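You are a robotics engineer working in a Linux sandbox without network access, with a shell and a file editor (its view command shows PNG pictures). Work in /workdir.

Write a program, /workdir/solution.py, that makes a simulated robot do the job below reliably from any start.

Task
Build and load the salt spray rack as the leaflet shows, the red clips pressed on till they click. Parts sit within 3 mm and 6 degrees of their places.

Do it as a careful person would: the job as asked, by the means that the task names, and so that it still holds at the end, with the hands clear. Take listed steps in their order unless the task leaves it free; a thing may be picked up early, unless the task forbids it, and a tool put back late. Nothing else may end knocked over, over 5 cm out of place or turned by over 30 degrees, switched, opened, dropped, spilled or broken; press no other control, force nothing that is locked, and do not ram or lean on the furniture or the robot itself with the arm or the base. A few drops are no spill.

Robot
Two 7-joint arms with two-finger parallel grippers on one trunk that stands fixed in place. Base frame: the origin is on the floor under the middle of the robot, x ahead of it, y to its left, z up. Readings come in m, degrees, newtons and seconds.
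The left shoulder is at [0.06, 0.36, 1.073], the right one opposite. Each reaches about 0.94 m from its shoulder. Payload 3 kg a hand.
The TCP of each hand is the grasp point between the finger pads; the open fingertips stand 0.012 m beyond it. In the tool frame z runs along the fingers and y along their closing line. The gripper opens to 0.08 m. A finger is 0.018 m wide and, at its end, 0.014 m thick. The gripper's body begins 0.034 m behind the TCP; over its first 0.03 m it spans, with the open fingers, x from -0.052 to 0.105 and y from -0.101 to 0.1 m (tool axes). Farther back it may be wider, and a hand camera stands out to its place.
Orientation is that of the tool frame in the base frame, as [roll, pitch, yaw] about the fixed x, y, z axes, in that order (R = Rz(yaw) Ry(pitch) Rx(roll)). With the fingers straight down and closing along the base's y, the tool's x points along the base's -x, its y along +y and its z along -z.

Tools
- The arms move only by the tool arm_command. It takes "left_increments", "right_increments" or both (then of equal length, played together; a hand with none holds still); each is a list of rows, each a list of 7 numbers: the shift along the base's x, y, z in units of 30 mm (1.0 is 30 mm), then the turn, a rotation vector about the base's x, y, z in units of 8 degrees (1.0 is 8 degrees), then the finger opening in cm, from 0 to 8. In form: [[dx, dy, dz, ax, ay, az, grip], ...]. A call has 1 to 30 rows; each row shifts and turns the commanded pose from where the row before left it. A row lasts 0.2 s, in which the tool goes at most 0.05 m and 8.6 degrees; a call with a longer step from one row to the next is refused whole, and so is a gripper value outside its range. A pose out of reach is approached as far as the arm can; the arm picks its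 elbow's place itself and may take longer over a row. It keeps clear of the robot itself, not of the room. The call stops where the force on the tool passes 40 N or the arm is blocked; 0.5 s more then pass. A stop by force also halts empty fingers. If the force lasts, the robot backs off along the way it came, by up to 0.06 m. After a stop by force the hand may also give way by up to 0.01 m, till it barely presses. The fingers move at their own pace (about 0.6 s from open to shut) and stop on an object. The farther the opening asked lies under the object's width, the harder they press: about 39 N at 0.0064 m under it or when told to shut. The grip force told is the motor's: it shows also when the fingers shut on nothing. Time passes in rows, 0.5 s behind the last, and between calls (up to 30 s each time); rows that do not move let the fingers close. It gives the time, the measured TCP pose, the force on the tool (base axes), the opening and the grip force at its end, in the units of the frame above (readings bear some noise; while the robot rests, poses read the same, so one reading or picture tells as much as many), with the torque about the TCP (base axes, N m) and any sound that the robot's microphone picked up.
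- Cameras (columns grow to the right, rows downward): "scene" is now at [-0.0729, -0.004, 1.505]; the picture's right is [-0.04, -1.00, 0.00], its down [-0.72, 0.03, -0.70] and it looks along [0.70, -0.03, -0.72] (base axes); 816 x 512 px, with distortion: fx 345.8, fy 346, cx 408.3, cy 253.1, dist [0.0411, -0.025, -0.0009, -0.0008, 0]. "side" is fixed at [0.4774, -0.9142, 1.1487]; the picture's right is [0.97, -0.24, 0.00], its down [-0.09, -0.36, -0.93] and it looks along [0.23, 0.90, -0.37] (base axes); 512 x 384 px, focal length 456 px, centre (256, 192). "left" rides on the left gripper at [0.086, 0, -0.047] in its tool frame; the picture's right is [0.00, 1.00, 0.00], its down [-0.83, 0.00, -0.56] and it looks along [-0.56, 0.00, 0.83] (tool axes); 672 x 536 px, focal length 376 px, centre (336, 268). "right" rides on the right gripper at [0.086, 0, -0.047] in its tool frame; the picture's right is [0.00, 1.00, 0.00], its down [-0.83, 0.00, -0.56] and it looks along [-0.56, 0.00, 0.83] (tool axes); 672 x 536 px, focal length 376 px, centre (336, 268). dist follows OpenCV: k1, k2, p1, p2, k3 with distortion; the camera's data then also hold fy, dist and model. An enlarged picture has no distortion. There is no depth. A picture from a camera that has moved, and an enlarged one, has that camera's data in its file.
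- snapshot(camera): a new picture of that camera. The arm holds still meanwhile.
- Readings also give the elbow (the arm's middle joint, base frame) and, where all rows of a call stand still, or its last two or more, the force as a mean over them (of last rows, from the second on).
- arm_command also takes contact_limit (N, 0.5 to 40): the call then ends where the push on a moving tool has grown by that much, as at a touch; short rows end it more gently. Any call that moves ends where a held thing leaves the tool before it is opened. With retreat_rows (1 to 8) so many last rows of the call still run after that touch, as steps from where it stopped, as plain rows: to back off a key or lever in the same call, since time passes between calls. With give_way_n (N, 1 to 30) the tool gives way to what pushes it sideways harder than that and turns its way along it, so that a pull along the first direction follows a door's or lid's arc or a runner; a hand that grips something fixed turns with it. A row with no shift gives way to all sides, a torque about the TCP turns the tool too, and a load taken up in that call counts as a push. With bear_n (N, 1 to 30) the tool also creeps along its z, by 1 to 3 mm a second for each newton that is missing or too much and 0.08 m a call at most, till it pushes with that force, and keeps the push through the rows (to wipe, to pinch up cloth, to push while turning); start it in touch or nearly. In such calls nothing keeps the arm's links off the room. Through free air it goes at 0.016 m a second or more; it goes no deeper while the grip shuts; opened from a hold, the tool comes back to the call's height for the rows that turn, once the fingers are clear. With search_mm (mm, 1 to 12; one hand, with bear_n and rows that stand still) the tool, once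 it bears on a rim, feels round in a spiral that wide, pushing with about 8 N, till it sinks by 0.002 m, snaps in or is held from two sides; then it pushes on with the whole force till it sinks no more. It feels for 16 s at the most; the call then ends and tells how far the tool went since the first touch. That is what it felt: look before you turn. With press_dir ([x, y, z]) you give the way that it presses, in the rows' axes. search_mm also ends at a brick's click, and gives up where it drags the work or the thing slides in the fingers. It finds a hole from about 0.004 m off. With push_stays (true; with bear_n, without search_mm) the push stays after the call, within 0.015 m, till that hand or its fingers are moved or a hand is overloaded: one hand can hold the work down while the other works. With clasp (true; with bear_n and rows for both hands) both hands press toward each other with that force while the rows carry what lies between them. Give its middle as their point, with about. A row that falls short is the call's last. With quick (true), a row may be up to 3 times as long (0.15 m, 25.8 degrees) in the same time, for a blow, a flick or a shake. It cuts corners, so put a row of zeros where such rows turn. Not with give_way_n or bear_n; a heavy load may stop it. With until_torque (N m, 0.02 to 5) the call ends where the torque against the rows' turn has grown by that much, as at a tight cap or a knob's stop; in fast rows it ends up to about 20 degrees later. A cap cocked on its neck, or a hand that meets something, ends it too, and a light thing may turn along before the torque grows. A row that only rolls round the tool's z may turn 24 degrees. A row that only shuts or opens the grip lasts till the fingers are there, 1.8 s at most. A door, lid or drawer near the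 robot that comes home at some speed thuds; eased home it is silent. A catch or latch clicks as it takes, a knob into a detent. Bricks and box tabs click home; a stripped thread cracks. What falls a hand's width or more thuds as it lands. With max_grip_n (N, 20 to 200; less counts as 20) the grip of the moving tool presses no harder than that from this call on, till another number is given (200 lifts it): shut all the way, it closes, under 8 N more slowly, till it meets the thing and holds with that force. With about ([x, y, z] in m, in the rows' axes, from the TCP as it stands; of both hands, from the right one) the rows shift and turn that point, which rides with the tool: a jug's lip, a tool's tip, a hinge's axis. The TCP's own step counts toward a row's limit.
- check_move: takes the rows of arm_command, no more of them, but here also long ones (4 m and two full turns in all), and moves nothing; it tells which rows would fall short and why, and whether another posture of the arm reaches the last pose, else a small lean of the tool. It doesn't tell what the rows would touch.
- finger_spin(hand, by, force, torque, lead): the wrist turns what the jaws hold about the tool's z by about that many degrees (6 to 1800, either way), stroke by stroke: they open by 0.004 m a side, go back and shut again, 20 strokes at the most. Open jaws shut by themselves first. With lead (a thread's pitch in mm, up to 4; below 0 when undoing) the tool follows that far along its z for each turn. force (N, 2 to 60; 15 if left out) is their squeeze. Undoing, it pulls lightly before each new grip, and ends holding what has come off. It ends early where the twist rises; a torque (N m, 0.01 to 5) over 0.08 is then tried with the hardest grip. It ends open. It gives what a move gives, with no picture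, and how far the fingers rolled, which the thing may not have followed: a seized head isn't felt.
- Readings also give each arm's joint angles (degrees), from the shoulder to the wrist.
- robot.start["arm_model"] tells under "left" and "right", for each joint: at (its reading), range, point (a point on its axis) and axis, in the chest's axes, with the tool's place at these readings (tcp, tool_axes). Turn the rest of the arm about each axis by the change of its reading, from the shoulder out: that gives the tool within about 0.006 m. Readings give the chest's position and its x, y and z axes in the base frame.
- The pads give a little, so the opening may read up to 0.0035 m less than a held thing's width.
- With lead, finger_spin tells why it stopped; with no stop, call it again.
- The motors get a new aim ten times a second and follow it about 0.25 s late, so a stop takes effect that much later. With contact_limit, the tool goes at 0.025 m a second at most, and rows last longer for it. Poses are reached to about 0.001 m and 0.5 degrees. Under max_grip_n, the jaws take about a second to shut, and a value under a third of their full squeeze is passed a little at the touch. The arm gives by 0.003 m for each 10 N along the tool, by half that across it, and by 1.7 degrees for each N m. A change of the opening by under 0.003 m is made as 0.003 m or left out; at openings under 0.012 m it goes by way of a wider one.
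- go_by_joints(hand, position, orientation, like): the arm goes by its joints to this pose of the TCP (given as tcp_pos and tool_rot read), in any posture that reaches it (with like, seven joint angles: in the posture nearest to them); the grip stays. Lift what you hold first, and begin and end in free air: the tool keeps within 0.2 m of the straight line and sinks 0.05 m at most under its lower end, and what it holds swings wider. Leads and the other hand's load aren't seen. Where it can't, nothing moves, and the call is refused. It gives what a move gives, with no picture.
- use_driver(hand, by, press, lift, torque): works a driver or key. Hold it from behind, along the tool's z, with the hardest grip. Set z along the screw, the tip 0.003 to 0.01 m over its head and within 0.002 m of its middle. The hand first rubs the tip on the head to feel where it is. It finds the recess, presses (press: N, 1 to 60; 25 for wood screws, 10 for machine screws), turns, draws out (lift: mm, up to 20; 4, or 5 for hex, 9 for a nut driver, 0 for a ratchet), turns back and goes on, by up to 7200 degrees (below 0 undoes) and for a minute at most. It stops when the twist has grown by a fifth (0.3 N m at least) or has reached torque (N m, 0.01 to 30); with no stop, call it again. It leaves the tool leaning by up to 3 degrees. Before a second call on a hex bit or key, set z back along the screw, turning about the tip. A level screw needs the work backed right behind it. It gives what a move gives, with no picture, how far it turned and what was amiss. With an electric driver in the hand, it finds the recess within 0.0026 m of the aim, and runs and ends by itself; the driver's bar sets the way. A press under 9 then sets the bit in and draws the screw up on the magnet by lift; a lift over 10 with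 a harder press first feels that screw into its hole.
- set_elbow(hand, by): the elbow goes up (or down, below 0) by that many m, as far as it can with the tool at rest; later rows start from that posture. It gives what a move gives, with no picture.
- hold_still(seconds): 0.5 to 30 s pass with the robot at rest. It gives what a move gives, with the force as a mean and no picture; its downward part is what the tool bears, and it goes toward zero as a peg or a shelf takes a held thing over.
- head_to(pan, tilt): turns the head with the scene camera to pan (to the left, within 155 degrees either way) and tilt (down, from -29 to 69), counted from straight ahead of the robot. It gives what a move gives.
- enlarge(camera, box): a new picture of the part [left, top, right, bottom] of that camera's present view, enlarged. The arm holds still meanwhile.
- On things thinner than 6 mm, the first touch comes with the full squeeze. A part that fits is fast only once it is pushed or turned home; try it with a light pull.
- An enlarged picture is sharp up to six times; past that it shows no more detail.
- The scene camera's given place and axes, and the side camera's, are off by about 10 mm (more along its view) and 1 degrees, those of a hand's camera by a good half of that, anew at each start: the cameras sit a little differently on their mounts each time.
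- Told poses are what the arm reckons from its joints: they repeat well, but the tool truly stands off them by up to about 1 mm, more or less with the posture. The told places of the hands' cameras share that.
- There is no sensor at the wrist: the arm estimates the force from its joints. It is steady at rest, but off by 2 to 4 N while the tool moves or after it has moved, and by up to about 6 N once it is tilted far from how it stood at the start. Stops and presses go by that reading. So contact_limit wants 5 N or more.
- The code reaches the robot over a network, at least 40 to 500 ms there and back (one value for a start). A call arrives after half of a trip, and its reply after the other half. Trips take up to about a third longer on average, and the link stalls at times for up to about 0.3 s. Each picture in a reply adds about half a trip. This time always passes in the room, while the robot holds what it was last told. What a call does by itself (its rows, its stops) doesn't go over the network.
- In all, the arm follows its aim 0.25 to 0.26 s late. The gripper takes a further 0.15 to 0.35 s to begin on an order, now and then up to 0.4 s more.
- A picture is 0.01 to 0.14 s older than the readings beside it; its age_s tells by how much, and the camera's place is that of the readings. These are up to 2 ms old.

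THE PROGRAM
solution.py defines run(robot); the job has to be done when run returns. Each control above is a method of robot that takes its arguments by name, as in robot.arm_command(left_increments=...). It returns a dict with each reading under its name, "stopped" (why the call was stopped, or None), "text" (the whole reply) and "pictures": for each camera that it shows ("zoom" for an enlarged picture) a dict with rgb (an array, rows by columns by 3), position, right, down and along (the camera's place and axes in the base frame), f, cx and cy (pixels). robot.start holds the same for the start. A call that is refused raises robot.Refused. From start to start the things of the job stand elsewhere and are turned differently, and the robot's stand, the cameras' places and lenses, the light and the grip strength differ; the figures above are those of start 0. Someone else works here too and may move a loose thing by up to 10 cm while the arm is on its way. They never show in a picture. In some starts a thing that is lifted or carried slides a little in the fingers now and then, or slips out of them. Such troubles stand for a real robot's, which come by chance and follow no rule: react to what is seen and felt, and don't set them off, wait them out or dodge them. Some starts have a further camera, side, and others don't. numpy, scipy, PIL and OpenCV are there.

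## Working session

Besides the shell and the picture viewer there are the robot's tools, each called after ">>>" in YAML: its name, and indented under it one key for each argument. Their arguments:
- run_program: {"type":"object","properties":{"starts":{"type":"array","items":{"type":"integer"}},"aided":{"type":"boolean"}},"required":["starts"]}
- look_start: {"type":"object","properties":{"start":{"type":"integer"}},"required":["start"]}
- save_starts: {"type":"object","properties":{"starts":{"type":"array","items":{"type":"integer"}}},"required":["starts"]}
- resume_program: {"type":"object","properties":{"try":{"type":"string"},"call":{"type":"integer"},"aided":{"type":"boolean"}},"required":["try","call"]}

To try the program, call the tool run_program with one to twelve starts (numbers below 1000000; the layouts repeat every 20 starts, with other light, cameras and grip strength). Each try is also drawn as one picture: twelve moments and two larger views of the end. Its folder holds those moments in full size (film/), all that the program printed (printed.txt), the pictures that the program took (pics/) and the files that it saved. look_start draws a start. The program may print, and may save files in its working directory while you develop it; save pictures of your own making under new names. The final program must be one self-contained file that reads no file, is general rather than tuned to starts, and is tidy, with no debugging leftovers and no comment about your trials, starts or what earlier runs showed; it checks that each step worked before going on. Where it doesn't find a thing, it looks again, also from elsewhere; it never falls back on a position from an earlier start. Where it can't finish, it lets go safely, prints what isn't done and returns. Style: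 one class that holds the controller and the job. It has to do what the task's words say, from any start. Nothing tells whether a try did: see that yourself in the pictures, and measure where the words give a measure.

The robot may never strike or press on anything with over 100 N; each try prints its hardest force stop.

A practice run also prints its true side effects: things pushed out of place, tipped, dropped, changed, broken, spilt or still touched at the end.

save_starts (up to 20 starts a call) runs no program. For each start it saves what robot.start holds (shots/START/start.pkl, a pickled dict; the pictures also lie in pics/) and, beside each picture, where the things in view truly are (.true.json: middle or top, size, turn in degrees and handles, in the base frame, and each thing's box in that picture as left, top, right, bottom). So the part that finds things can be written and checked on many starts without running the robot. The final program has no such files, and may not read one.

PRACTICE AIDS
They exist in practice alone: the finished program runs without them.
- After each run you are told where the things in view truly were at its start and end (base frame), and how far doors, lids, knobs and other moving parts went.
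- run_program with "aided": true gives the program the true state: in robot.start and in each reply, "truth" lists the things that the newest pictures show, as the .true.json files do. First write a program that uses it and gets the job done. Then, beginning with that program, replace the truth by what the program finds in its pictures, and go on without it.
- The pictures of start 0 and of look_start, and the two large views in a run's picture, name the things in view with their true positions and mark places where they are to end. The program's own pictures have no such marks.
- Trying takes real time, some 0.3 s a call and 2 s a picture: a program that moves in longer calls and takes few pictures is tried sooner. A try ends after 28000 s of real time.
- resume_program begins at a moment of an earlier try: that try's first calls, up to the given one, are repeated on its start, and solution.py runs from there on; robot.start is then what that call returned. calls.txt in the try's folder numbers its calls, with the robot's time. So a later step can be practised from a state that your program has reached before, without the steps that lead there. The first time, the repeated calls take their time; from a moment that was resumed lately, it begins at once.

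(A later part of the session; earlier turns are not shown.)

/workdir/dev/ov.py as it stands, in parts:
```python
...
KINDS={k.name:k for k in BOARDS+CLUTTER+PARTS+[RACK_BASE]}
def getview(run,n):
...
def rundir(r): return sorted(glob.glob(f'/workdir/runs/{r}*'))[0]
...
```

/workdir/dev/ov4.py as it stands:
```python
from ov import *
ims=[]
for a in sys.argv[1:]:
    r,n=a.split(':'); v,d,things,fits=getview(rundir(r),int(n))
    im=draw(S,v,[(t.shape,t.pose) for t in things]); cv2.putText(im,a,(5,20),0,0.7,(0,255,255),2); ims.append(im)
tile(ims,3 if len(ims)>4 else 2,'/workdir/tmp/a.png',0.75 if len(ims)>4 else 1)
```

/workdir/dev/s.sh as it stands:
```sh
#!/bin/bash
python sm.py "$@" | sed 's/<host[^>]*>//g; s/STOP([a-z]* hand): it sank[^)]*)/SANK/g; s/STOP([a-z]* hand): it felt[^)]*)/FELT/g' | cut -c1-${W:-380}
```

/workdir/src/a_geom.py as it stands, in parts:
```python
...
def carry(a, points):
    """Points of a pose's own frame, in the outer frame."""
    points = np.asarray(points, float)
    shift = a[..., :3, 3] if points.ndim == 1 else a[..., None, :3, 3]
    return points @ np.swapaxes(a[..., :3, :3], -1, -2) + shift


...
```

View /workdir/tmp/a.png

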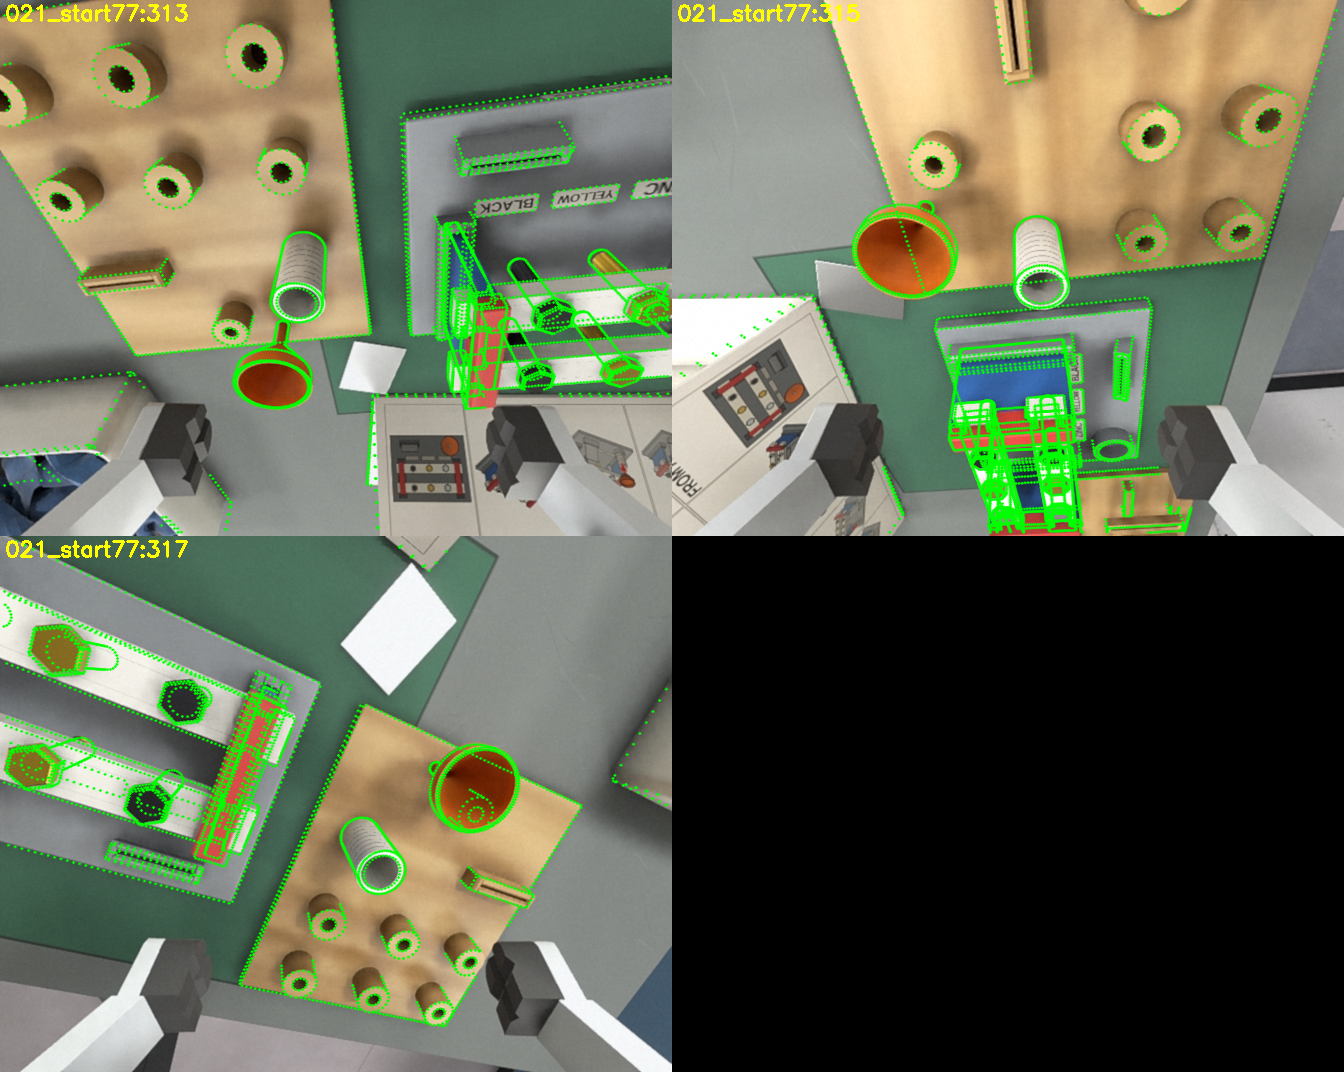

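```bash
cd /workdir/dev; cat ../src/f_search.py ../src/e_relief.py; ls ../runs/021_start65/v5[4-9]*.png ../runs/021_start65/v6[0-9][0-9].png | sed 's/.*\///' | tr '\n' ' '; OMP_NUM_THREADS=1 python ov4.py 021_start65:551 021_start65:553 021_start65:555 021_start65:611
```

```text
# ---------------------------------------------------------------------------------------------
# Searching pictures for a thing whose pose is not known
# ---------------------------------------------------------------------------------------------

# Hue and its leeway in degrees, then the ranges of strength and of lightness against the grey base.
COLOURS = dict(red=(-8, 25, (0.3, 9), (-9, 9)), orange=(-48, 17, (0.6, 9), (-9, 9)),
               yellow=(-80, 13, (0.45, 9), (-9, 9)), wood=(-56, 22, (0.2, 0.6), (-9, 9)),
               blue=(128, 40, (0.15, 9), (-9, 9)), green=(-148, 35, (0.18, 9), (-9, 9)),
               grey=(0, 999, (-1, 0.17), (-0.6, 9)), white=(0, 999, (-1, 0.19), (0.2, 9)),
               black=(0, 999, (-1, 0.33), (-9, -0.5)), cream=(-45, 35, (0.02, 0.22), (-0.5, 9)),
               mirror=(-56, 130, (-1, 0.6), (-1.1, 9)))
LEVEL = np.array([1, 1, 0, 0, 0, 1])


def tint(view, colour):
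    """How well each pixel of a view shows a colour, from 0 to 1."""
    r, g, b = (np.log(view.rgb.astype(np.float32) + 12) - np.log(view.lens.grey + 12).astype(np.float32)).transpose(2, 0, 1)
    hue, leeway, strength, lightness = COLOURS[colour]
    off = np.abs((np.arctan2(b - g, r - g) / DEG - hue + 180) % 360 - 180)
    s, light = np.hypot(r - g, b - g), np.maximum(np.maximum(r, g), b)
    margins = (leeway - off) / 8, (s - strength[0]) / 0.08, (strength[1] - s) / 0.08, \
        (light - lightness[0]) / 0.2, (lightness[1] - light) / 0.2
    return np.clip(np.min(margins, 0) + 0.5, 0, 1).astype(np.float32)


def cover(view, things, grow):
    """The pixels in which a view shows some things, grown by a few."""
    mask = np.zeros(view.rgb.shape[:2], np.uint8)
    for thing in things:
        for piece in thing.shape.pieces:
            pixels = project(view, carry(thing.pose, piece.faces.reshape(-1, 3)))[0]
            cv2.fillConvexPoly(mask, cv2.convexHull(np.rint(pixels).astype(np.int32)), 1)
    return cv2.dilate(mask, np.ones((2 * grow + 1,) * 2, np.uint8))


def without(view, things):
    """A view with the edges of some known things wiped out."""
    mask = np.zeros(view.rgb.shape[:2], np.uint8)
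    for thing in things:
        seen = seen_edges(view, thing.shape, thing.pose, [t for t in things if t is not thing])
        half = seen.normal[:, ::-1] * (1, -1) * (thing.shape.step / 2 * seen.scale)[:, None]
        cv2.polylines(mask, np.rint(np.stack([seen.pixels - half, seen.pixels + half], 1)).astype(np.int32), False, 1, 4)
    return Record(**{**vars(view), "slant": view.slant * (1 - mask)[..., None]})


def clues(view, colour, known, blur):
    """What a view shows beside some known things: a colour, the run of its edges, their nearness."""
    lines = view.slant / (norm(view.slant)[..., None] + (2.5 * view.faint) ** 2)
    near = cv2.dilate(norm(lines), np.ones((8 * blur + 3,) * 2, np.uint8))
    layers = np.dstack([tint(view, colour), 1.6 * blur * cv2.GaussianBlur(lines, (0, 0), 1.5 * blur), near])
    free = 1 - (cover(view, view.fingers, 10) | cover(view, known, 1)).astype(np.float32)
    return Record(view=view, layers=layers * free[..., None], free=free)


def likeness(evidence, form, poses):
    """How well each of many poses of a shape agrees with the views in its colour and in its edges."""
    edges = form.edges
    some = np.random.default_rng(0).permutation(len(edges.at))[:260]
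    at, along, n1, n2, sharp = (a[some] for a in (edges.at, edges.along, edges.n1, edges.n2, edges.sharp))
    points, ahead, skin = carry(poses, at), carry(poses, at + 0.1 * MM * along), carry(poses, form.skin[:40])
    sums = np.zeros((4, len(poses)))
    for clue in evidence:
        pixels = project(clue.view, skin)[0]
        sums[:2] += pick(clue.layers, pixels)[..., 0].sum(1), pick(clue.free, pixels).sum(1)
        eye = carry(inverse(poses), clue.view.camera[:3, 3])
        c1, c2 = eye @ n1.T - (at * n1).sum(1), eye @ n2.T - (at * n2).sum(1)
        shown = np.nonzero((c1 * c2 < 0) | sharp & (np.minimum(c1, c2) > 0))
        pixels = project(clue.view, points[shown])[0]
        dx, dy = unit(project(clue.view, ahead[shown])[0] - pixels).T
        weight, seen = np.where(c1[shown] * c2[shown] < 0, 1, 0.4), pick(clue.layers, pixels)
        agree = np.minimum(seen[:, 1] * (dy * dy - dx * dx) - seen[:, 2] * 2 * dx * dy, 1.2)
        sums[2:] += [np.bincount(shown[0], weight * a, len(poses)) for a in (agree, pick(clue.free, pixels))]
    return sums[0] / (sums[1] + 20), sums[2] / (sums[3] + 20)


def heat_map(evidence, grid):
    """How well the views agree on the colour, with edges near, at the points of a grid."""
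    votes, voters = 0, 0
    for clue in evidence:
        pixels = project(clue.view, grid)[0]
        votes += pick(clue.layers[..., 0] * clue.layers[..., 3], pixels)
        voters += pick(clue.free, pixels)
    return ndimage.gaussian_filter((votes / (voters + 0.7)) ** 4, 0.7)


def best_guess(evidence, kind, spot, bench):
    """The likeliest pose of a kind of thing that takes in a spot, bred from random ones."""
    form, count = kind.shape, 1200
    free = LEVEL if kind.fixture else np.ones(6)
    size, middle = norm(form.high - form.low), (form.high + form.low) / 2
    flips = pose(middle) @ (turn(Z, [90, 180, 270]) if kind.fixture else turn(np.eye(3), 180)) @ pose(-middle)
    lean = RANDOM.normal(0, 20, count) * (RANDOM.random(count) < 0.3) * free[3]
    poses = turn(Z, RANDOM.uniform(0, 360, count)) @ turn(X, lean) @ turn(Z, RANDOM.uniform(0, 360, count)) \
        @ kind.rests[RANDOM.integers(len(kind.rests), size=count)]
    inside = form.skin[RANDOM.integers(len(form.skin), size=count)]
    poses = pose(spot + RANDOM.normal(0, 3 * MM, (count, 3))) @ poses @ pose(-inside)
    height = lowest(form, poses) - bench
    poses[:, 2, 3] += np.clip(height, 0, 0.1 * free[2]) * (RANDOM.random(count) < 0.7) - height
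    for spread in (0.12, 0.08, 0.06, 0.04, 0.03, 0.02, 0.01):
        best = poses[np.argsort(-np.add(*likeness(evidence, form, poses)))[:20]]
        steps = RANDOM.normal(0, spread, (200, 6)) * free * np.r_[0.3 * (form.high - form.low) + 0.3 * size, 2, 2, 2]
        steps *= RANDOM.random((200, 6)) < 0.45
        moves = pose(middle + steps[:, :3], Rotation.from_rotvec(steps[:, 3:]).as_matrix()) @ pose(-middle)
        poses = np.concatenate([best, np.repeat(best, 10, 0) @ moves, *(best[:6, None] @ flips)])
        poses[:, 2, 3] += np.maximum(0, bench - lowest(form, poses))
    return poses[np.add(*likeness(evidence, form, poses)).argmax()]


def standing_guesses(evidence, form, grid):
    """The likeliest of the places of a grid for a round thing that stands upright."""
    heat = sum(heat_map(evidence, grid + share * form.high[2] * Z) for share in (0.5, 0.95))
    spots = grid.reshape(-1, 3)[np.argsort(-heat.ravel())[:1500]]
    scores = np.add(*likeness(evidence, form, pose(spots)))
    for _ in range(4):
        best = spots[scores.argmax()]
        scores[norm(spots - best) < 0.015] = -1
        yield pose(best)


def levelled(kind, where):
    """A part's pose, tipped into the nearest of the ways it can lie, on the same ground."""
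    ups = (kind.rests[:, None] @ kind.twins)[..., 2, :3].reshape(-1, 3) @ where[:3, :3].T
    up, middle = ups[ups[:, 2].argmax()], carry(where, (kind.shape.low + kind.shape.high) / 2)
    tipped = pose(middle) @ turn(unit(np.cross(up, Z)), np.arccos(min(up[2], 1)) / DEG) @ pose(-middle) @ where
    return pose(Z * (lowest(kind.shape, where) - lowest(kind.shape, tipped))) @ tipped


def polish(views, kind, guess, others):
    """Fits a part from a guess, and from the poses that it is easily mistaken for. Returns the
    best pose and its support."""
    first = fit(views, kind.shape, guess, 3 * MM, others)
    starts = [levelled(kind, first[0]), *(first[0] @ other for other in kind.lookalikes)]
    fits = [first] + [fit(views, kind.shape, s, 3 * MM, others) for s in starts if norm(between(s, first[0])) > 0.004]
    return max(fits, key=lambda f: f[1] + 0.02 * f[0][2, 2])


def settled(kind, where, heights):
    """A part's pose, put exactly flat on the ground under it if it nearly lies so."""
    flat = levelled(kind, where)
    points = carry(flat, kind.shape.edges.at)
    flat[2, 3] -= headroom(heights, points[points[:, 2] < points[:, 2].min() + 0.5 * MM])
    apart = norm(carry(flat, kind.shape.corners) - carry(where, kind.shape.corners)).max()
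    return flat if apart < 2.5 * MM else where


# ---------------------------------------------------------------------------------------------
# Room to move: the bench as a map of heights, in cells of 1 mm
# ---------------------------------------------------------------------------------------------

MAP_CORNER, MAP_SIZE = np.array([0.3, -0.8]), np.array([1000, 1600])


def height_map(things, bench):
    heights = np.full(MAP_SIZE, bench, np.float32)
    for thing in things:
        for piece in thing.shape.pieces:
            ends = (carry(thing.pose, piece.faces.reshape(-1, 3))[:, :2] - MAP_CORNER) / MM
            low, high = np.clip([ends.min(0), ends.max(0) + 2], 0, MAP_SIZE).astype(int)
            x, y = np.ix_(*(MAP_CORNER[k] + np.arange(low[k], high[k]) * MM for k in (0, 1)))
            normals = piece.normals @ thing.pose[:3, :3].T
            top, bottom = np.inf, -np.inf
            for (a, b, c), offset in zip(normals, piece.offsets - normals @ thing.pose[:3, 3]):
                z = -(a * x + b * y + offset) / (c if abs(c) > 1e-6 else 1e-6)
                top, bottom = (np.minimum(top, z), bottom) if c >= -1e-6 else (top, np.maximum(bottom, z))
            patch = heights[low[0]:high[0], low[1]:high[1]]
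            np.maximum(patch, np.where(top >= bottom, top, bench), out=patch, casting="unsafe")
    return heights


def widened(heights, mm):
    """The map with everything on it grown sideways."""
    corner = round(mm * 0.29)
    square, diamond = 2 * (mm - 2 * corner) + 1, cv2.getStructuringElement(cv2.MORPH_CROSS, (3, 3))
    heights = cv2.dilate(heights, np.ones((square, square), np.uint8))
    return cv2.dilate(heights, diamond, iterations=2 * corner) if corner else heights


def ground(heights, points):
    cells = np.clip(np.rint((points[..., :2] - MAP_CORNER) / MM).astype(int), 0, MAP_SIZE - 1)
    return heights[cells[..., 0], cells[..., 1]]


def headroom(heights, points):
    """How far each set of points could sink before it meets something."""
    return (points[..., 2] - ground(heights, points)).min(-1)


def sparse(points, spacing):
    """One of the points from each cube of a grid."""
    return points[np.unique(np.rint(points / spacing), axis=0, return_index=True)[1]]


FINGER_POINTS = np.r_[box(18, (0, 14.5), (12, -6)) * MM, sparse(FINGER.edges.at, 6 * MM)]
PALM_POINTS = np.r_[PALM.corners, sparse(np.r_[PALM.edges.at, PALM.skin], 22 * MM)]
JOINT_POINTS = lathe([(60, 0), (48, -36), (25, -55)], 10) * MM


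def finger_points(openings):
    points = FINGER_POINTS + np.multiply.outer(openings, Y / 2)[..., None, :]
    return np.concatenate([points, points * (1, -1, 1)], -2)


def wrist_points(arm, joints):
    """Points on the underside of the wrist and of the forearm next to it."""
    points = forward(arm, joints)[1]
    middles = np.stack([points[:, 5], 0.75 * points[:, 5] + 0.25 * points[:, 3]], 1)
    return (middles[:, :, None] + JOINT_POINTS).reshape(len(joints), 2 * len(JOINT_POINTS), 3)
v54.png v540.png v544.png v551.png v553.png v555.png v557.png v559.png v561.png v563.png v565.png v567.png v569.png v571.png v576.png v578.png v58.png v580.png v582.png v586.png v588.png v590.png v592.png v594.png v596.png v598.png v600.png v604.png v606.png v608.png v610.png v612.png v615.png v617.png v619.png v621.png v623.png v625.png v627.png v634.png v636.png v638.png Traceback (most recent call last):
  File "/workdir/dev/ov4.py", line 4, in <module>
    r,n=a.split(':'); v,d,things,fits=getview(rundir(r),int(n))
                                      ~~~~~~~^^^^^^^^^^^^^^^^^^
  File "/workdir/dev/ov.py", line 5, in getview
    d=pickle.load(open(f'{run}/v{n}.pkl','rb')); rgb=cv2.imread(f'{run}/v{n}.png')[...,::-1].copy()
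                  ~~~~^^^^^^^^^^^^^^^^^^^^^^^^
FileNotFoundError: [Errno 2] No such file or directory: '/workdir/runs/021_start65/v611.pkl'
```

View /workdir/tmp/a.png

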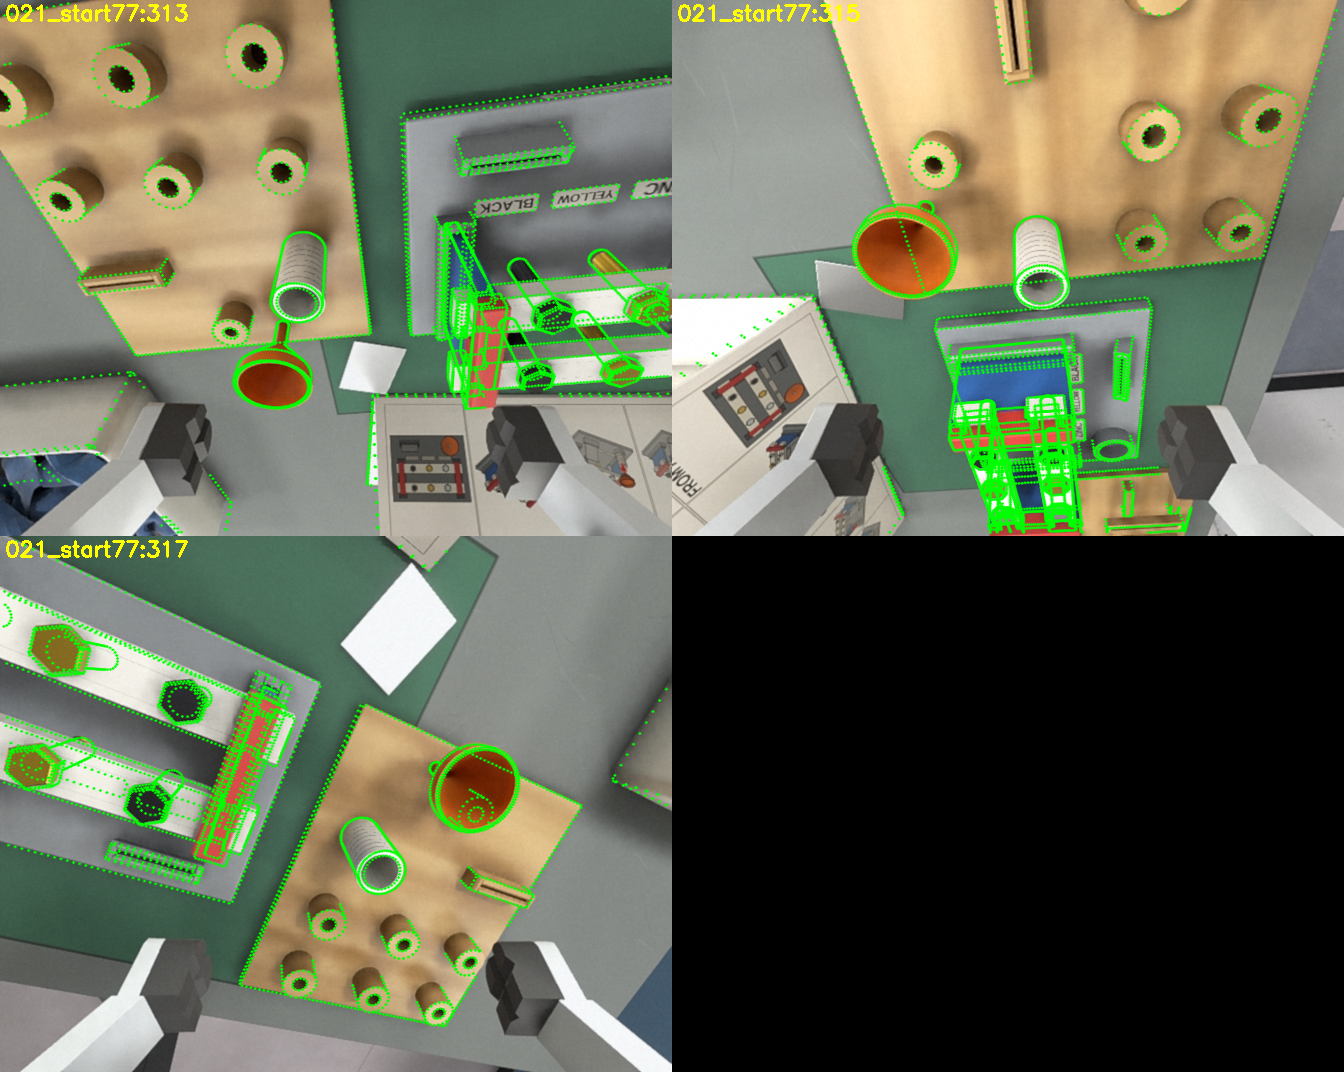

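```bash
cd /workdir/dev; OMP_NUM_THREADS=1 python ov4.py 021_start65:551 021_start65:553 021_start65:555 021_start65:612; sed -n '/^COLLECTOR/,/^$/p' ../src/b_shapes.py | head -8; cat ../src/b_shapes.py | sed -n 1,98p
```

```text
COLLECTOR_SEAT = at_mm(-60, 70, PLATE)
NOTCH, HOLE_PITCH = 26, 50

COLLECTOR = shape([lathe([(16, 0), (16, 60)])], outline(lathe([(12.4, 60)]), Z))



# ---------------------------------------------------------------------------------------------
# The things of the job. Each part's origin is its lowest point on its axis when it is in place.
# ---------------------------------------------------------------------------------------------

def socket(length, width, depth, wall, lead, where):
    """The four walls of a slot that runs along x; their tops slope down to both sides."""
    section = [(0, -8), (0, depth), (lead, depth + lead), (wall - lead, depth + lead), (wall, depth), (wall, -8)]
    walls = []
    for s in (-1, 1):
        walls.append([(e * (length / 2 + wall), s * (width / 2 + d), z) for d, z in section for e in (-1, 1)])
        walls.append([(s * (length / 2 + d), e * (width / 2 + lead), z) for d, z in section for e in (-1, 1)])
    return [carry(where, np.array(w) * MM) / MM for w in walls]


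def flat_rectangle(x, y, z):
    return [(x[0], y[0], z), (x[1], y[0], z), (x[1], y[1], z), (x[0], y[1], z)]


def at_mm(x, y, z):
    return pose(np.array([x, y, z]) * MM)


PLATE = 14
CHEEK_SEATS = [at_mm(28, y, PLATE) for y in (85, -85)]
PANEL_SLOT = at_mm(-70, -55, PLATE) @ turn(Y, 20) @ at_mm(0, 0, 4)
PANEL_SEAT = PANEL_SLOT @ at_mm(-0.15, 0, 0) @ turn(Y, 1.5)
COLLECTOR_SEAT = at_mm(-60, 70, PLATE)
NOTCH, HOLE_PITCH = 26, 50

BASE = shape([box(180, 230, (0, PLATE)), lathe([(20.5, PLATE), (20.5, PLATE + 15)], at=(-60, 70))]
             + [w for seat in CHEEK_SEATS for w in socket(90.8, 8.8, 15, 7.2, 2, seat)]
             + socket(50.8, 2.6, 15, 4.6, 1.3, PANEL_SLOT @ turn(Z, 90)),
             outline(lathe([(16.5, PLATE + 15)], at=(-60, 70)), Z)
             + [line for y in (-50, 0, 50)
                for line in outline(flat_rectangle((-32, -20), (y - 20, y + 20), PLATE + 1), Z)], step=4)

FRAME_BOARD = shape([box(260, 220, (0, 8))]
                    + [box((-117, -13), (y - 11, y + 11), (8, 21)) for y in (20, 85)]
                    + [box((x - 5, x + 5), (-100, -30), (8, 22)) for x in (-100, -40)]
                    + [box((22, 126), (y - 5, y + 5), (8, 18)) for y in (-55, 55)], step=4)

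HOLDERS = [(x, y) for x in (-95, -35) for y in (-70, 0, 70)] + [(90, 0)]
SPECIMEN_BOARD = shape([box(260, 220, (0, 8)), box((28, 42), (-100, -36), (8, 24))]
                       + [lathe([(14, 8), (14, 32)], 20, at) for at in HOLDERS],
                       [line for at in HOLDERS for line in outline(lathe([(6.2, 32)], 12, at), Z)], step=4)


def upright_slab(section, thickness):
    return np.array([(x, y, z) for x, z in section for y in (-thickness / 2, thickness / 2)])


CHEEK = shape([box(90, 8, (0, 63)),
               upright_slab([(-17.5, 0), (17.5, 0), (17.5, 73), (15.5, 75), (-15.5, 75), (-17.5, 73)], 8)]
              + [upright_slab([(34.5 * s, 0), (45 * s, 0), (45 * s, 75), (36.5 * s, 75), (34.5 * s, 73)], 8)
                 for s in (-1, 1)])

BAR = shape([box(26, 160, (0, 12)), box(16, 200, (0, 12)), box(26, (90, 100), (0, 12)), box(26, (-100, -90), (0, 12))],
            [line for y in (-HOLE_PITCH, 0, HOLE_PITCH) for z, facing in ((12, Z), (0, -Z))
             for line in outline(lathe([(6.7, z)], 18, (0, y)), facing)])

CLIP = shape([box(85.6, 15.6, (9.2, 19.8)), box(22, (4.3, 7.8), (0, 10)), box(22, (-7.8, -4.3), (0, 10))], step=1.5)

BOLT = shape([lathe([(4.8, 0), (5.9, 1.5), (5.9, 46)], 24), lathe([(10.39, 45), (10.39, 51.6), (9.4, 52.5)], 6)],
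             step=1.5)

PANEL = shape([box(2, 50, (0, 70))])

COLLECTOR = shape([lathe([(16, 0), (16, 60)])], outline(lathe([(12.4, 60)]), Z))

FUNNEL = shape([lathe([(5, 0), (5, 26)], 24), lathe([(5, 25), (28, 53), (28, 63)])], outline(lathe([(26.5, 63)]), Z))

LEAFLET = shape([carry(turn(Y, 30), box((0, 4), 420, (3, 302))), box((0, 195), 420, (0, 3))], step=10)
TUB = shape([box(300, y, (0, 76)) for y in ((104, 108), (-108, -104))]
            + [box(x, 216, (0, 76)) for x in ((146, 150), (-150, -146))]
            + [lathe([(90, 70), (40, 140)], 16)], step=10)
RAG = shape([lathe([(85, 0), (75, 35), (40, 65)], 16)], step=10)

# The gripper in its tool frame. A finger is given for a shut gripper, on the side of +y.
FINGER = shape([box(18, (0, 14.5), (-6, 12)),
                np.r_[box(18, (8, 16), (-6, -6)), box(21, (11, 27), (-36, -21))]], step=4)
PALM = shape([box(43, 205, (-105, -34)), box((-52, -20), 36, (-84, -42)), box((72, 112), 32, (-86, -45)),
              np.r_[box((20, 20), 12, (-98, -84)), box((80, 80), 12, (-78, -64))],
              lathe([(46, -295), (46, -100)], 12), box(110, 175, (-148, -105))], step=10)
CAMERA = at_mm(85.8, 0, -47.5) @ turn(Y, -34.2) @ turn(Z, 90)
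DOWN = turn(Y, 180)

# Edges of the wide open fingers' pads, which a hand's camera sees in every picture.
PAD_LINES = [((8.7, 0, -5), (8.7, 0, -0.5)), ((8.7, 1, -6), (8.7, 8.4, -6)), ((8.7, 9.4, -5), (8.7, 9.4, 7)),
             ((7.7, 1.5, 10), (7.7, 12, 10)), ((-8.7, 1, -6), (-8.7, 7.5, -6)), ((8.7, 14.5, -5), (8.7, 14.5, 7)),
             ((-8.7, 0, -5), (-8.7, 0, -0.5)), ((7.7, 8.5, -6), (-7.7, 8.5, -6))]
OPEN_PADS = Record(pieces=[], edges=edge_points(
    [(*(np.add(ends, 40 * Y) * (1, side, 1) * MM), X, X) for ends in PAD_LINES for side in (-1, 1)], [], 1))


def finger_poses(opening):
    return [turn(Z, a) @ pose(Y * opening / 2) for a in (0, 180)]
```

View /workdir/tmp/a.png

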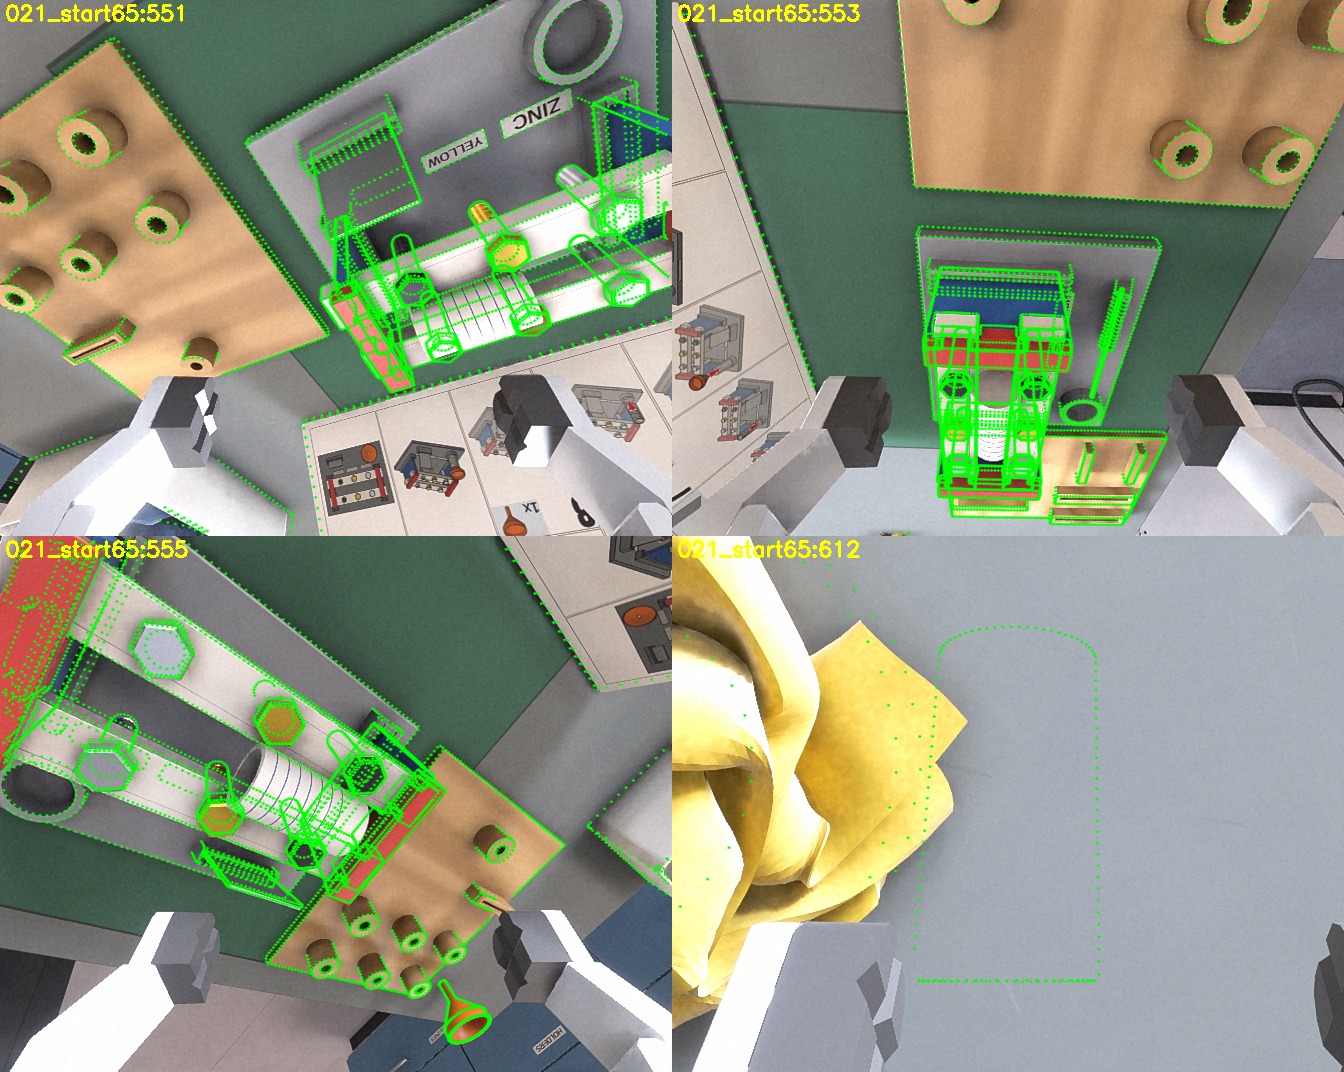

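```bash
cd /workdir/dev; for r in ../runs/0[01][0-9]_* ../runs/02*; do [ -f $r/log.txt ] && awk -v r=$(basename $r) '/^TAKE/{t=$3" "$4; at=$0; sub(/.* at /,"",at); put=""} /^PUT/{put=$2; pa=$0; sub(/.* at /,"",pa)} /max_grip_n/{g=$2+0} /left the tool/{match($0,/pos \[[^]]*\]/); printf "%s %s from %s %s %s | +%ds %s\n", r,t,at,put,(put?pa:""),$2-g,substr($0,RSTART,RLENGTH)}' $r/log.txt; done | sed 's/  */ /g'; ls ../runs | wc -l
```

```text
016_start27 clip cost from [0.55 0.134 0.757] park [ 0.571 -0.534 0.812] | +12s pos [0.5702, -0.5004, 0.8825]
017_start20 clip cost from [ 0.605 -0.605 0.759] | +2s pos [0.6044, -0.6051, 0.8077]
018_start43 bar cost from [0.756 0.343 0.774] | +2s pos [0.7549, 0.344, 0.8235]
018_start43 clip cost from [0.652 0.264 0.771] seat [ 0.768 -0.085 0.839] | +5s pos [0.7015, 0.1917, 0.8476]
018_start43 funnel cost from [ 0.694 -0.421 0.797] seat [0.68 0.069 0.837] | +12s pos [0.7642, -0.1517, 0.9026]
018_start54 cheek cost from [0.682 0.362 0.808] seat [ 0.817 -0.034 0.814] | +9s pos [0.8174, -0.034, 0.8584]
018_start54 cheek cost from [0.679 0.428 0.817] seat [ 0.817 -0.034 0.82 ] | +105s pos [0.6908, 0.4122, 0.8817]
019_start61 cheek cost from [0.689 0.208 0.809] seat [ 0.817 -0.185 0.816] | +7s pos [0.8183, -0.1807, 0.8719]
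020_start74 bar cost from [0.891 0.403 0.759] | +2s pos [0.8922, 0.4022, 0.808]
021_start65 zinc bolt from [ 0.691 -0.345 0.804] | +2s pos [0.6906, -0.3442, 0.8223]
021_start65 zinc bolt from [ 0.691 -0.346 0.805] | +2s pos [0.69, -0.3449, 0.843]
021_start65 zinc bolt from [ 0.841 -0.236 0.794] | +2s pos [0.8423, -0.235, 0.8284]
021_start66 cheek cost from [0.867 0.151 0.777] park [0.73 0.52 0.756] | +7s pos [0.8386, 0.2292, 0.838]
55
```

```bash
cd /workdir/dev; grep -n "CHECKPOINT 270" -A32 ../runs/021_start65/log.txt | cut -c1-250 | grep -v "look\|CHECK" | sed 's/ j \[[^]]*\]//' | tail -24; grep -n "CHECKPOINT 432" -A75 ../runs/021_start65/log.txt | cut -c1-200 | grep -v "look\|CHECK" | sed 's/ j \[[^]]*\]//' | sed -n '1,32p'; W=900 ./s.sh 021_start65 | grep "^#432" | cut -c330-900
```

```text
410-TAKE right zinc bolt cost 4.4 lean 20 give 0 lift 0.0 open 26 at [ 0.691 -0.345  0.804]
411-  #271 702s arm_c l n=24  pos [0.42, 0.4491, 1.0736] F [-0.3, -0.5, 1.5] op 0.0238 gf 0.0 |   
412-  #272 704s go_by r n=0 {'hand': 'right', 'position': [0.6298999999999999, -0.36, 1.0131999999999999], 'orientation': [180.0, 0.0, 120.00000000000001], 'like': [-0.007678259224849724, 7.226266888289029, -0.0004414852242901159, 118.31928556330429,
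413-  #273 711s arm_c r n=30  pos [0.6854, -0.3454, 0.8596] F [2.6, 1.5, -1.8] op 0.0263 gf 0.1 |   
414-  #274 713s arm_c r n=7  pos [0.6898, -0.344, 0.8343] F [-1.1, -0.5, -2.2] op 0.0263 gf 0.1 |   
416-   confirm zinc bolt share 0.88 moved [-0.6  0.3  0. ] [ 0.1  0.9 -6.5]
417-  #276 715s arm_c r n=8 {'contact_limit': 7} pos [0.6911, -0.3444, 0.8044] F [0.2, -0.1, 0.0] op 0.0263 gf 0.0 |   
418-  #277 716s arm_c r n=1 {'max_grip_n': 200} pos [0.6911, -0.3444, 0.8045] F [0.1, -0.3, 0.2] op 0.0173 gf 28.9 |   
419-  #278 718s arm_c r n=10  pos [0.6906, -0.3442, 0.8223] F [-0.1, 0.0, -0.8] op 0.0 gf 20.2 | stopped in row 5 (right hand): the held thing left the tool; the commanded pose is now the measured one  
420-SETBACK #278 the zinc bolt did not come up
421-  #279 719s arm_c r n=5  pos [0.6905, -0.3444, 0.8524] F [-0.7, -1.4, -2.3] op 0.0 gf 19.9 |   
423-  #280 723s arm_c r n=17  pos [0.7184, -0.2702, 0.9288] F [-0.9, -0.3, -0.5] op 0.0799 gf 0.0 |   
425-  #282 727s arm_c r n=16  pos [0.7487, -0.3864, 0.9338] F [-0.1, 0.7, -1.0] op 0.0799 gf 0.1 |   
427-  #284 732s arm_c r n=21  pos [0.6241, -0.3731, 0.9335] F [0.3, 0.3, 0.8] op 0.0799 gf 0.1 |   
429-   recheck specimen board share 0.77 moved [ 0.1  0.3 -0.1] [-0. -0.  0.]
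430-TAKE right zinc bolt cost 4.6 lean 20 give 0 lift 0.0 open 26 at [ 0.691 -0.346  0.805]
431-  #286 738s arm_c r n=19  pos [0.6901, -0.3449, 0.8349] F [-0.9, -0.1, -1.9] op 0.0263 gf 0.0 |   
433-   confirm zinc bolt share 0.90 moved [-0.2  0.7  0. ] [ 0.8  0.2 -3.1]
434-  #288 740s arm_c r n=8 {'contact_limit': 7} pos [0.6896, -0.3445, 0.8041] F [-0.5, 0.5, 1.1] op 0.0263 gf 0.1 |   
435-  #289 742s arm_c r n=1 {'max_grip_n': 200} pos [0.6896, -0.3445, 0.8041] F [-0.7, 0.5, 1.2] op 0.0173 gf 29.4 |   
436-  #290 744s arm_c r n=10  pos [0.69, -0.3449, 0.843] F [-1.3, -0.1, -1.3] op 0.0 gf 21.1 | stopped in row 7 (right hand): the held thing left the tool; the commanded pose is now the measured one  
437-SETBACK #290 the zinc bolt did not come up
438-  #291 745s arm_c r n=5  pos [0.6899, -0.345, 0.8728] F [0.1, -0.4, -2.0] op 0.0 gf 20.9 |   
440-  #292 749s arm_c r n=18  pos [0.7613, -0.3467, 0.9333] F [-0.2, 0.2, -0.4] op 0.0799 gf 0.0 |   
668-TAKE right black bolt cost 13.1 lean 46 give 0 lift 0.0 open 20 at [ 0.668 -0.484  0.756]
669-  #433 1047s arm_c r n=14  pos [0.6683, -0.4836, 0.7859] F [-0.6, -0.1, 1.8] op 0.0202 gf 0.0 |   
671-   confirm black bolt share 0.78 moved [ 0.5  0.  -0.1] [ 0.1 -0.1  0.1]
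672-  #435 1050s arm_c r n=8 {'contact_limit': 7} pos [0.6681, -0.4835, 0.7564] F [-1.7, 0.1, -0.1] op 0.0202 gf 0.0 |   
673-  #436 1051s arm_c r n=1 {'max_grip_n': 200} pos [0.6682, -0.4834, 0.7564] F [-1.5, 0.3, 0.0] op 0.0108 gf 28.7 |   
674-  #437 1053s arm_c r n=10  pos [0.6682, -0.484, 0.8059] F [0.2, 0.9, -2.0] op 0.0108 gf 29.7 |   
676-   held black bolt share 0.87 moved [ 1.3 -1.5 -4.7] [ 0.6 -0.2  0.4]
677-PUT  seat cost 8.9 lean 40 give 0 lift 31.6 open 29 at [ 0.743 -0.067  0.844]
678-  #439 1060s arm_c r n=28  pos [0.7426, -0.0661, 0.8701] F [-1.2, 1.2, -0.5] op 0.0108 gf 29.0 |   
680-   held black bolt share 0.81 moved [ 0. -0. -0.] [ 0.2  0.6 -0.3]
681-   base base share 0.75 moved [-0.1 -0.1 -0. ] [-0. -0.  0.]
682-   host bar share 0.83 moved [0.1 0.1 0. ] [ 0.  -0.1  0.1]
683-  #441 1062s arm_c r n=6  pos [0.7435, -0.067, 0.8621] F [0.9, 1.4, -1.7] op 0.0108 gf 29.0 |   
684-  #442 1063s arm_c r n=8 {'contact_limit': 10} pos [0.7436, -0.0667, 0.8605] F [-0.4, 0.2, 1.1] op 0.0108 gf 28.7 | stopped in row 4 (right hand): the force on the 
685-   inserted short 15.8 miss [ -0.7   0.2 -15.8] [-0.   0.4 -0.2]
686-  #443 1065s arm_c r n=8 {'contact_limit': 10} pos [0.7437, -0.0669, 0.8604] F [0.4, -0.1, -0.4] op 0.0108 gf 29.1 | stopped in row 4 (right hand): the force on the
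687-   inserted short 15.7 miss [ -0.1   0.2 -15.7] [-0.1  0.2 -0.1]
688-  #444 1082s arm_c r n=2 {'bear_n': 9, 'search_mm': 4, 'press_dir': [-0.0016071747268925863, 0.003079790190132634, -0.999993965922686]} pos [0.7437, -0.0678, 0.8604] F [1.6, 0.1, 5.6] op 0.0108 gf
689-   inserted short 15.7 miss [ -0.8   1.3 -15.7] [-0.3  0.4  1.1]
690-  #445 1083s arm_c r n=6  pos [0.743, -0.0682, 0.8798] F [1.4, 0.9, -2.7] op 0.0108 gf 29.1 |   
691-SETBACK #445 the black bolt did not go in
692-  #446 1085s arm_c r n=5  pos [0.7432, -0.0684, 0.9101] F [-0.9, 1.0, -1.5] op 0.0108 gf 29.2 |   
693-PUT  seat cost 9.7 lean 40 give 0 lift 31.5 open 29 at [ 0.73  -0.044  0.845]
694-  #447 1092s arm_c r n=30  pos [0.7283, -0.0434, 0.8698] F [-1.9, -1.3, 0.4] op 0.0108 gf 28.8 |   
696-   held black bolt share 0.79 moved [-0.   0.1 -0.1] [ 0.7 -0.2  0.2]
697-   base base share 0.79 moved [-0.6  0.  -0. ] [-0. -0. -0.]
698-   host bar share 0.90 moved [ 0.2  0.5 -0.1] [-0.  -0.2  0.1]
699-  #449 1094s arm_c r n=5  pos [0.7296, -0.0434, 0.8623] F [0.7, 0.0, 0.7] op 0.0108 gf 29.3 |   
700-  #450 1095s arm_c r n=9 {'contact_limit': 10} pos [0.7286, -0.0426, 0.8604] F [0.2, 0.8, 2.2] op 0.0108 gf 28.8 | stopped in row 5 (right hand): the force on the 
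701-   inserted short 15.8 miss [  0.6  -0.8 -15.8] [-0.1  0.1  0.1]
702-  #451 1097s arm_c r n=8 {'contact_limit': 10} pos [0.7285, -0.0423, 0.8604] F [0.2, 0.5, 2.0] op 0.0108 gf 28.6 | stopped in row 4 (right hand): the force on the 
703-   inserted short 15.8 miss [  0.1  -0.3 -15.8] [-0.3  0.3  0.1]
t l40 short 15.8 short 15.8 short 15.5 SETBACK #469 the black bolt did not go in | seat l40 <held 0.76 1.8mm 5deg> short 18.4 short 18.3 SANK short -1.6
```

```bash
cd /workdir/dev; cat ov.py | head -40; OMP_NUM_THREADS=1 python ov.py 021_start65 434 438 440 471 2>&1 | tail
```

```text
"""ov.py RUN n1 n2 ... : overlays of logged views"""
from off import *
KINDS={k.name:k for k in BOARDS+CLUTTER+PARTS+[RACK_BASE]}
def getview(run,n):
    d=pickle.load(open(f'{run}/v{n}.pkl','rb')); rgb=cv2.imread(f'{run}/v{n}.png')[...,::-1].copy()
    v=make_view(dict(d['pic'],rgb=rgb),Record(**d['lenses'][d['hand']])); v.raw=rgb
    v.fingers=[Record(shape=FINGER,pose=p) for p in d['fingers']]
    things=[Record(kind=KINDS[k],shape=KINDS[k].shape,pose=p,seat=s) for k,p,s in d['things']]
    fits=[]
    if os.path.exists(f'{run}/v{n}.fits'):
        with open(f'{run}/v{n}.fits','rb') as f:
            while True:
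                try: fits.append(pickle.load(f))
                except EOFError: break
    return v,d,things,fits
def rundir(r): return sorted(glob.glob(f'/workdir/runs/{r}*'))[0]
if __name__=='__main__':
    run=rundir(sys.argv[1]); ims=[]
    for n in sys.argv[2:]:
        v,d,things,fits=getview(run,int(n))
        im=draw(S,v,[(KINDS[k].shape,p) for w,k,p in fits if w!='base'] if fits else [(t.shape,t.pose) for t in things if not t.kind.fixture])
        cv2.putText(im,n+' '+' '.join(w for w,_,_ in fits),(5,20),0,0.7,(0,255,255),2); ims.append(im)
    tile(ims,3 if len(ims)>4 else 2,'/workdir/tmp/a.png',0.75 if len(ims)>4 else 1)
Traceback (most recent call last):
  File "/workdir/dev/ov.py", line 20, in <module>
    v,d,things,fits=getview(run,int(n))
                    ~~~~~~~^^^^^^^^^^^^
  File "/workdir/dev/ov.py", line 5, in getview
    d=pickle.load(open(f'{run}/v{n}.pkl','rb')); rgb=cv2.imread(f'{run}/v{n}.png')[...,::-1].copy()
                  ~~~~^^^^^^^^^^^^^^^^^^^^^^^^
FileNotFoundError: [Errno 2] No such file or directory: '/workdir/runs/021_start65/v471.pkl'
```

View /workdir/tmp/a.png

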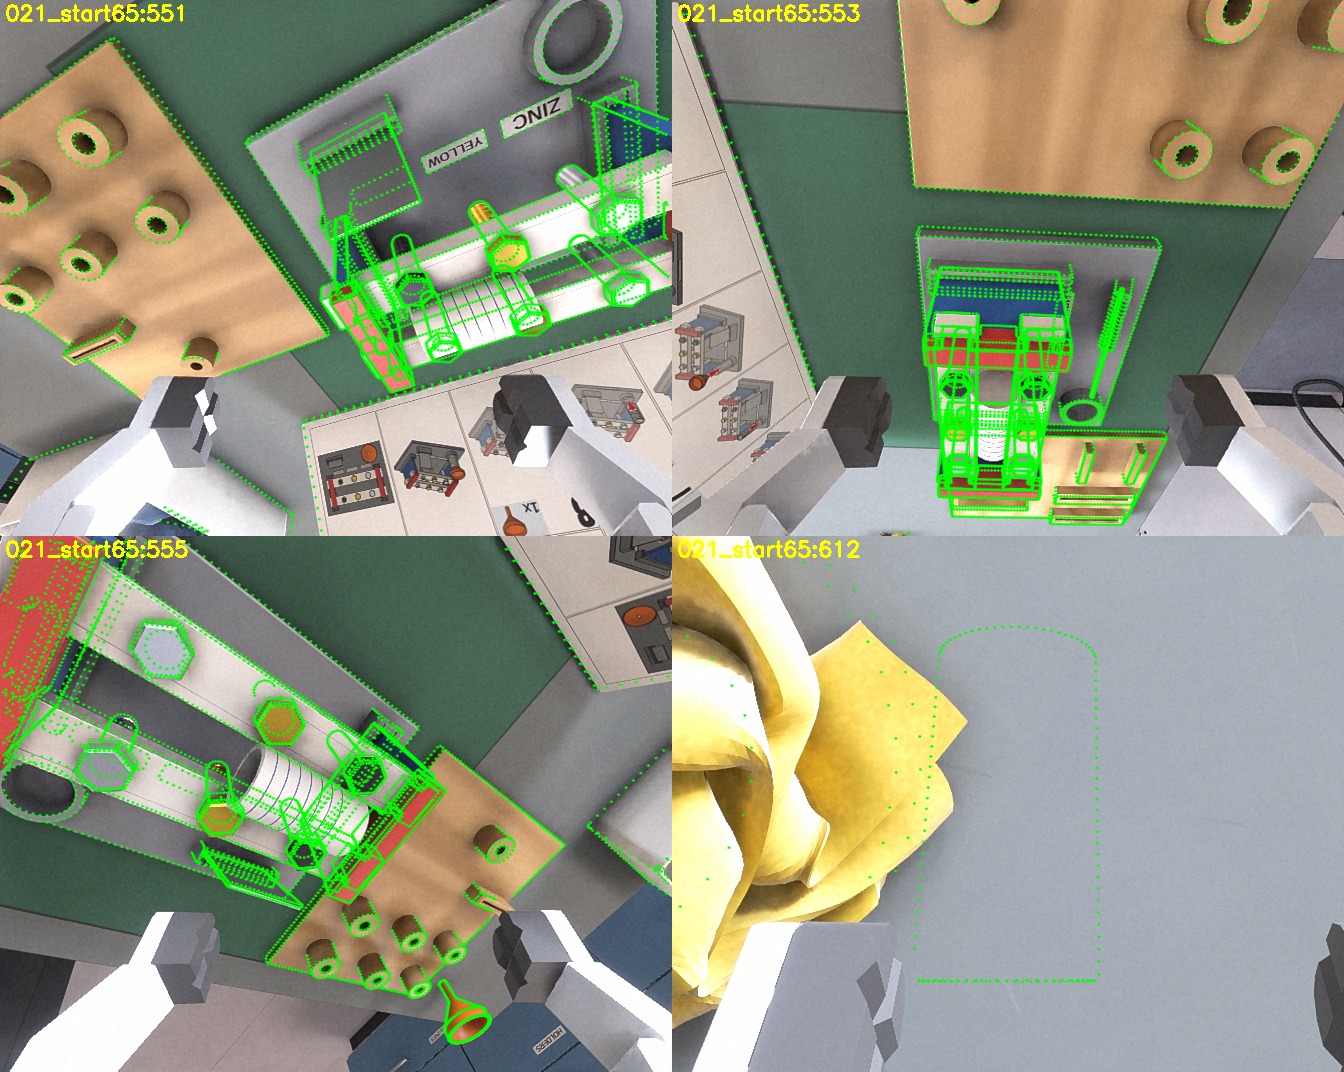

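```bash
cd /workdir/dev; sed -i 's|^def getview(run,n):|def getview(run,n):\n    while not os.path.exists(f"{run}/v{n}.pkl"): n+=1|' ov.py; OMP_NUM_THREADS=1 python ov.py 021_start65 438 440 471 2>&1 | tail -3; cat > tr.py <<'EOF'
"""tr.py RUN name n... : truth of things named so, and my fits"""
from ov import *
run=rundir(sys.argv[1])
for n in sys.argv[3:]:
    v,d,things,fits=getview(run,int(n))
    for t in d['truth'] or []:
        if sys.argv[2] in t['name']: print(n,'true',{k:t[k] for k in t if k in('name','middle','turn','top')})
    for w,k,p in fits:
        if sys.argv[2] in k: f=KINDS[k].shape; print(n,w,np.round(carry(p,(f.low+f.high)/2),4),'axis',np.round(p[:3,2],3))
EOF
OMP_NUM_THREADS=1 python tr.py 021_start65 black 434 438 440 448 471
```

```text
434 confirm [ 0.6666 -0.4804  0.7458] axis [ 0.502 -0.863  0.065]
438 held [ 0.6681 -0.4822  0.7906] axis [ 0.506 -0.861  0.058]
440 held [ 0.743  -0.0512  0.8668] axis [ 0.013 -0.01   1.   ]
448 held [ 0.7421 -0.0509  0.8664] axis [-0.002 -0.018  1.   ]
471 held [ 0.7426 -0.0508  0.8647] axis [0.004 0.09  0.996]
```

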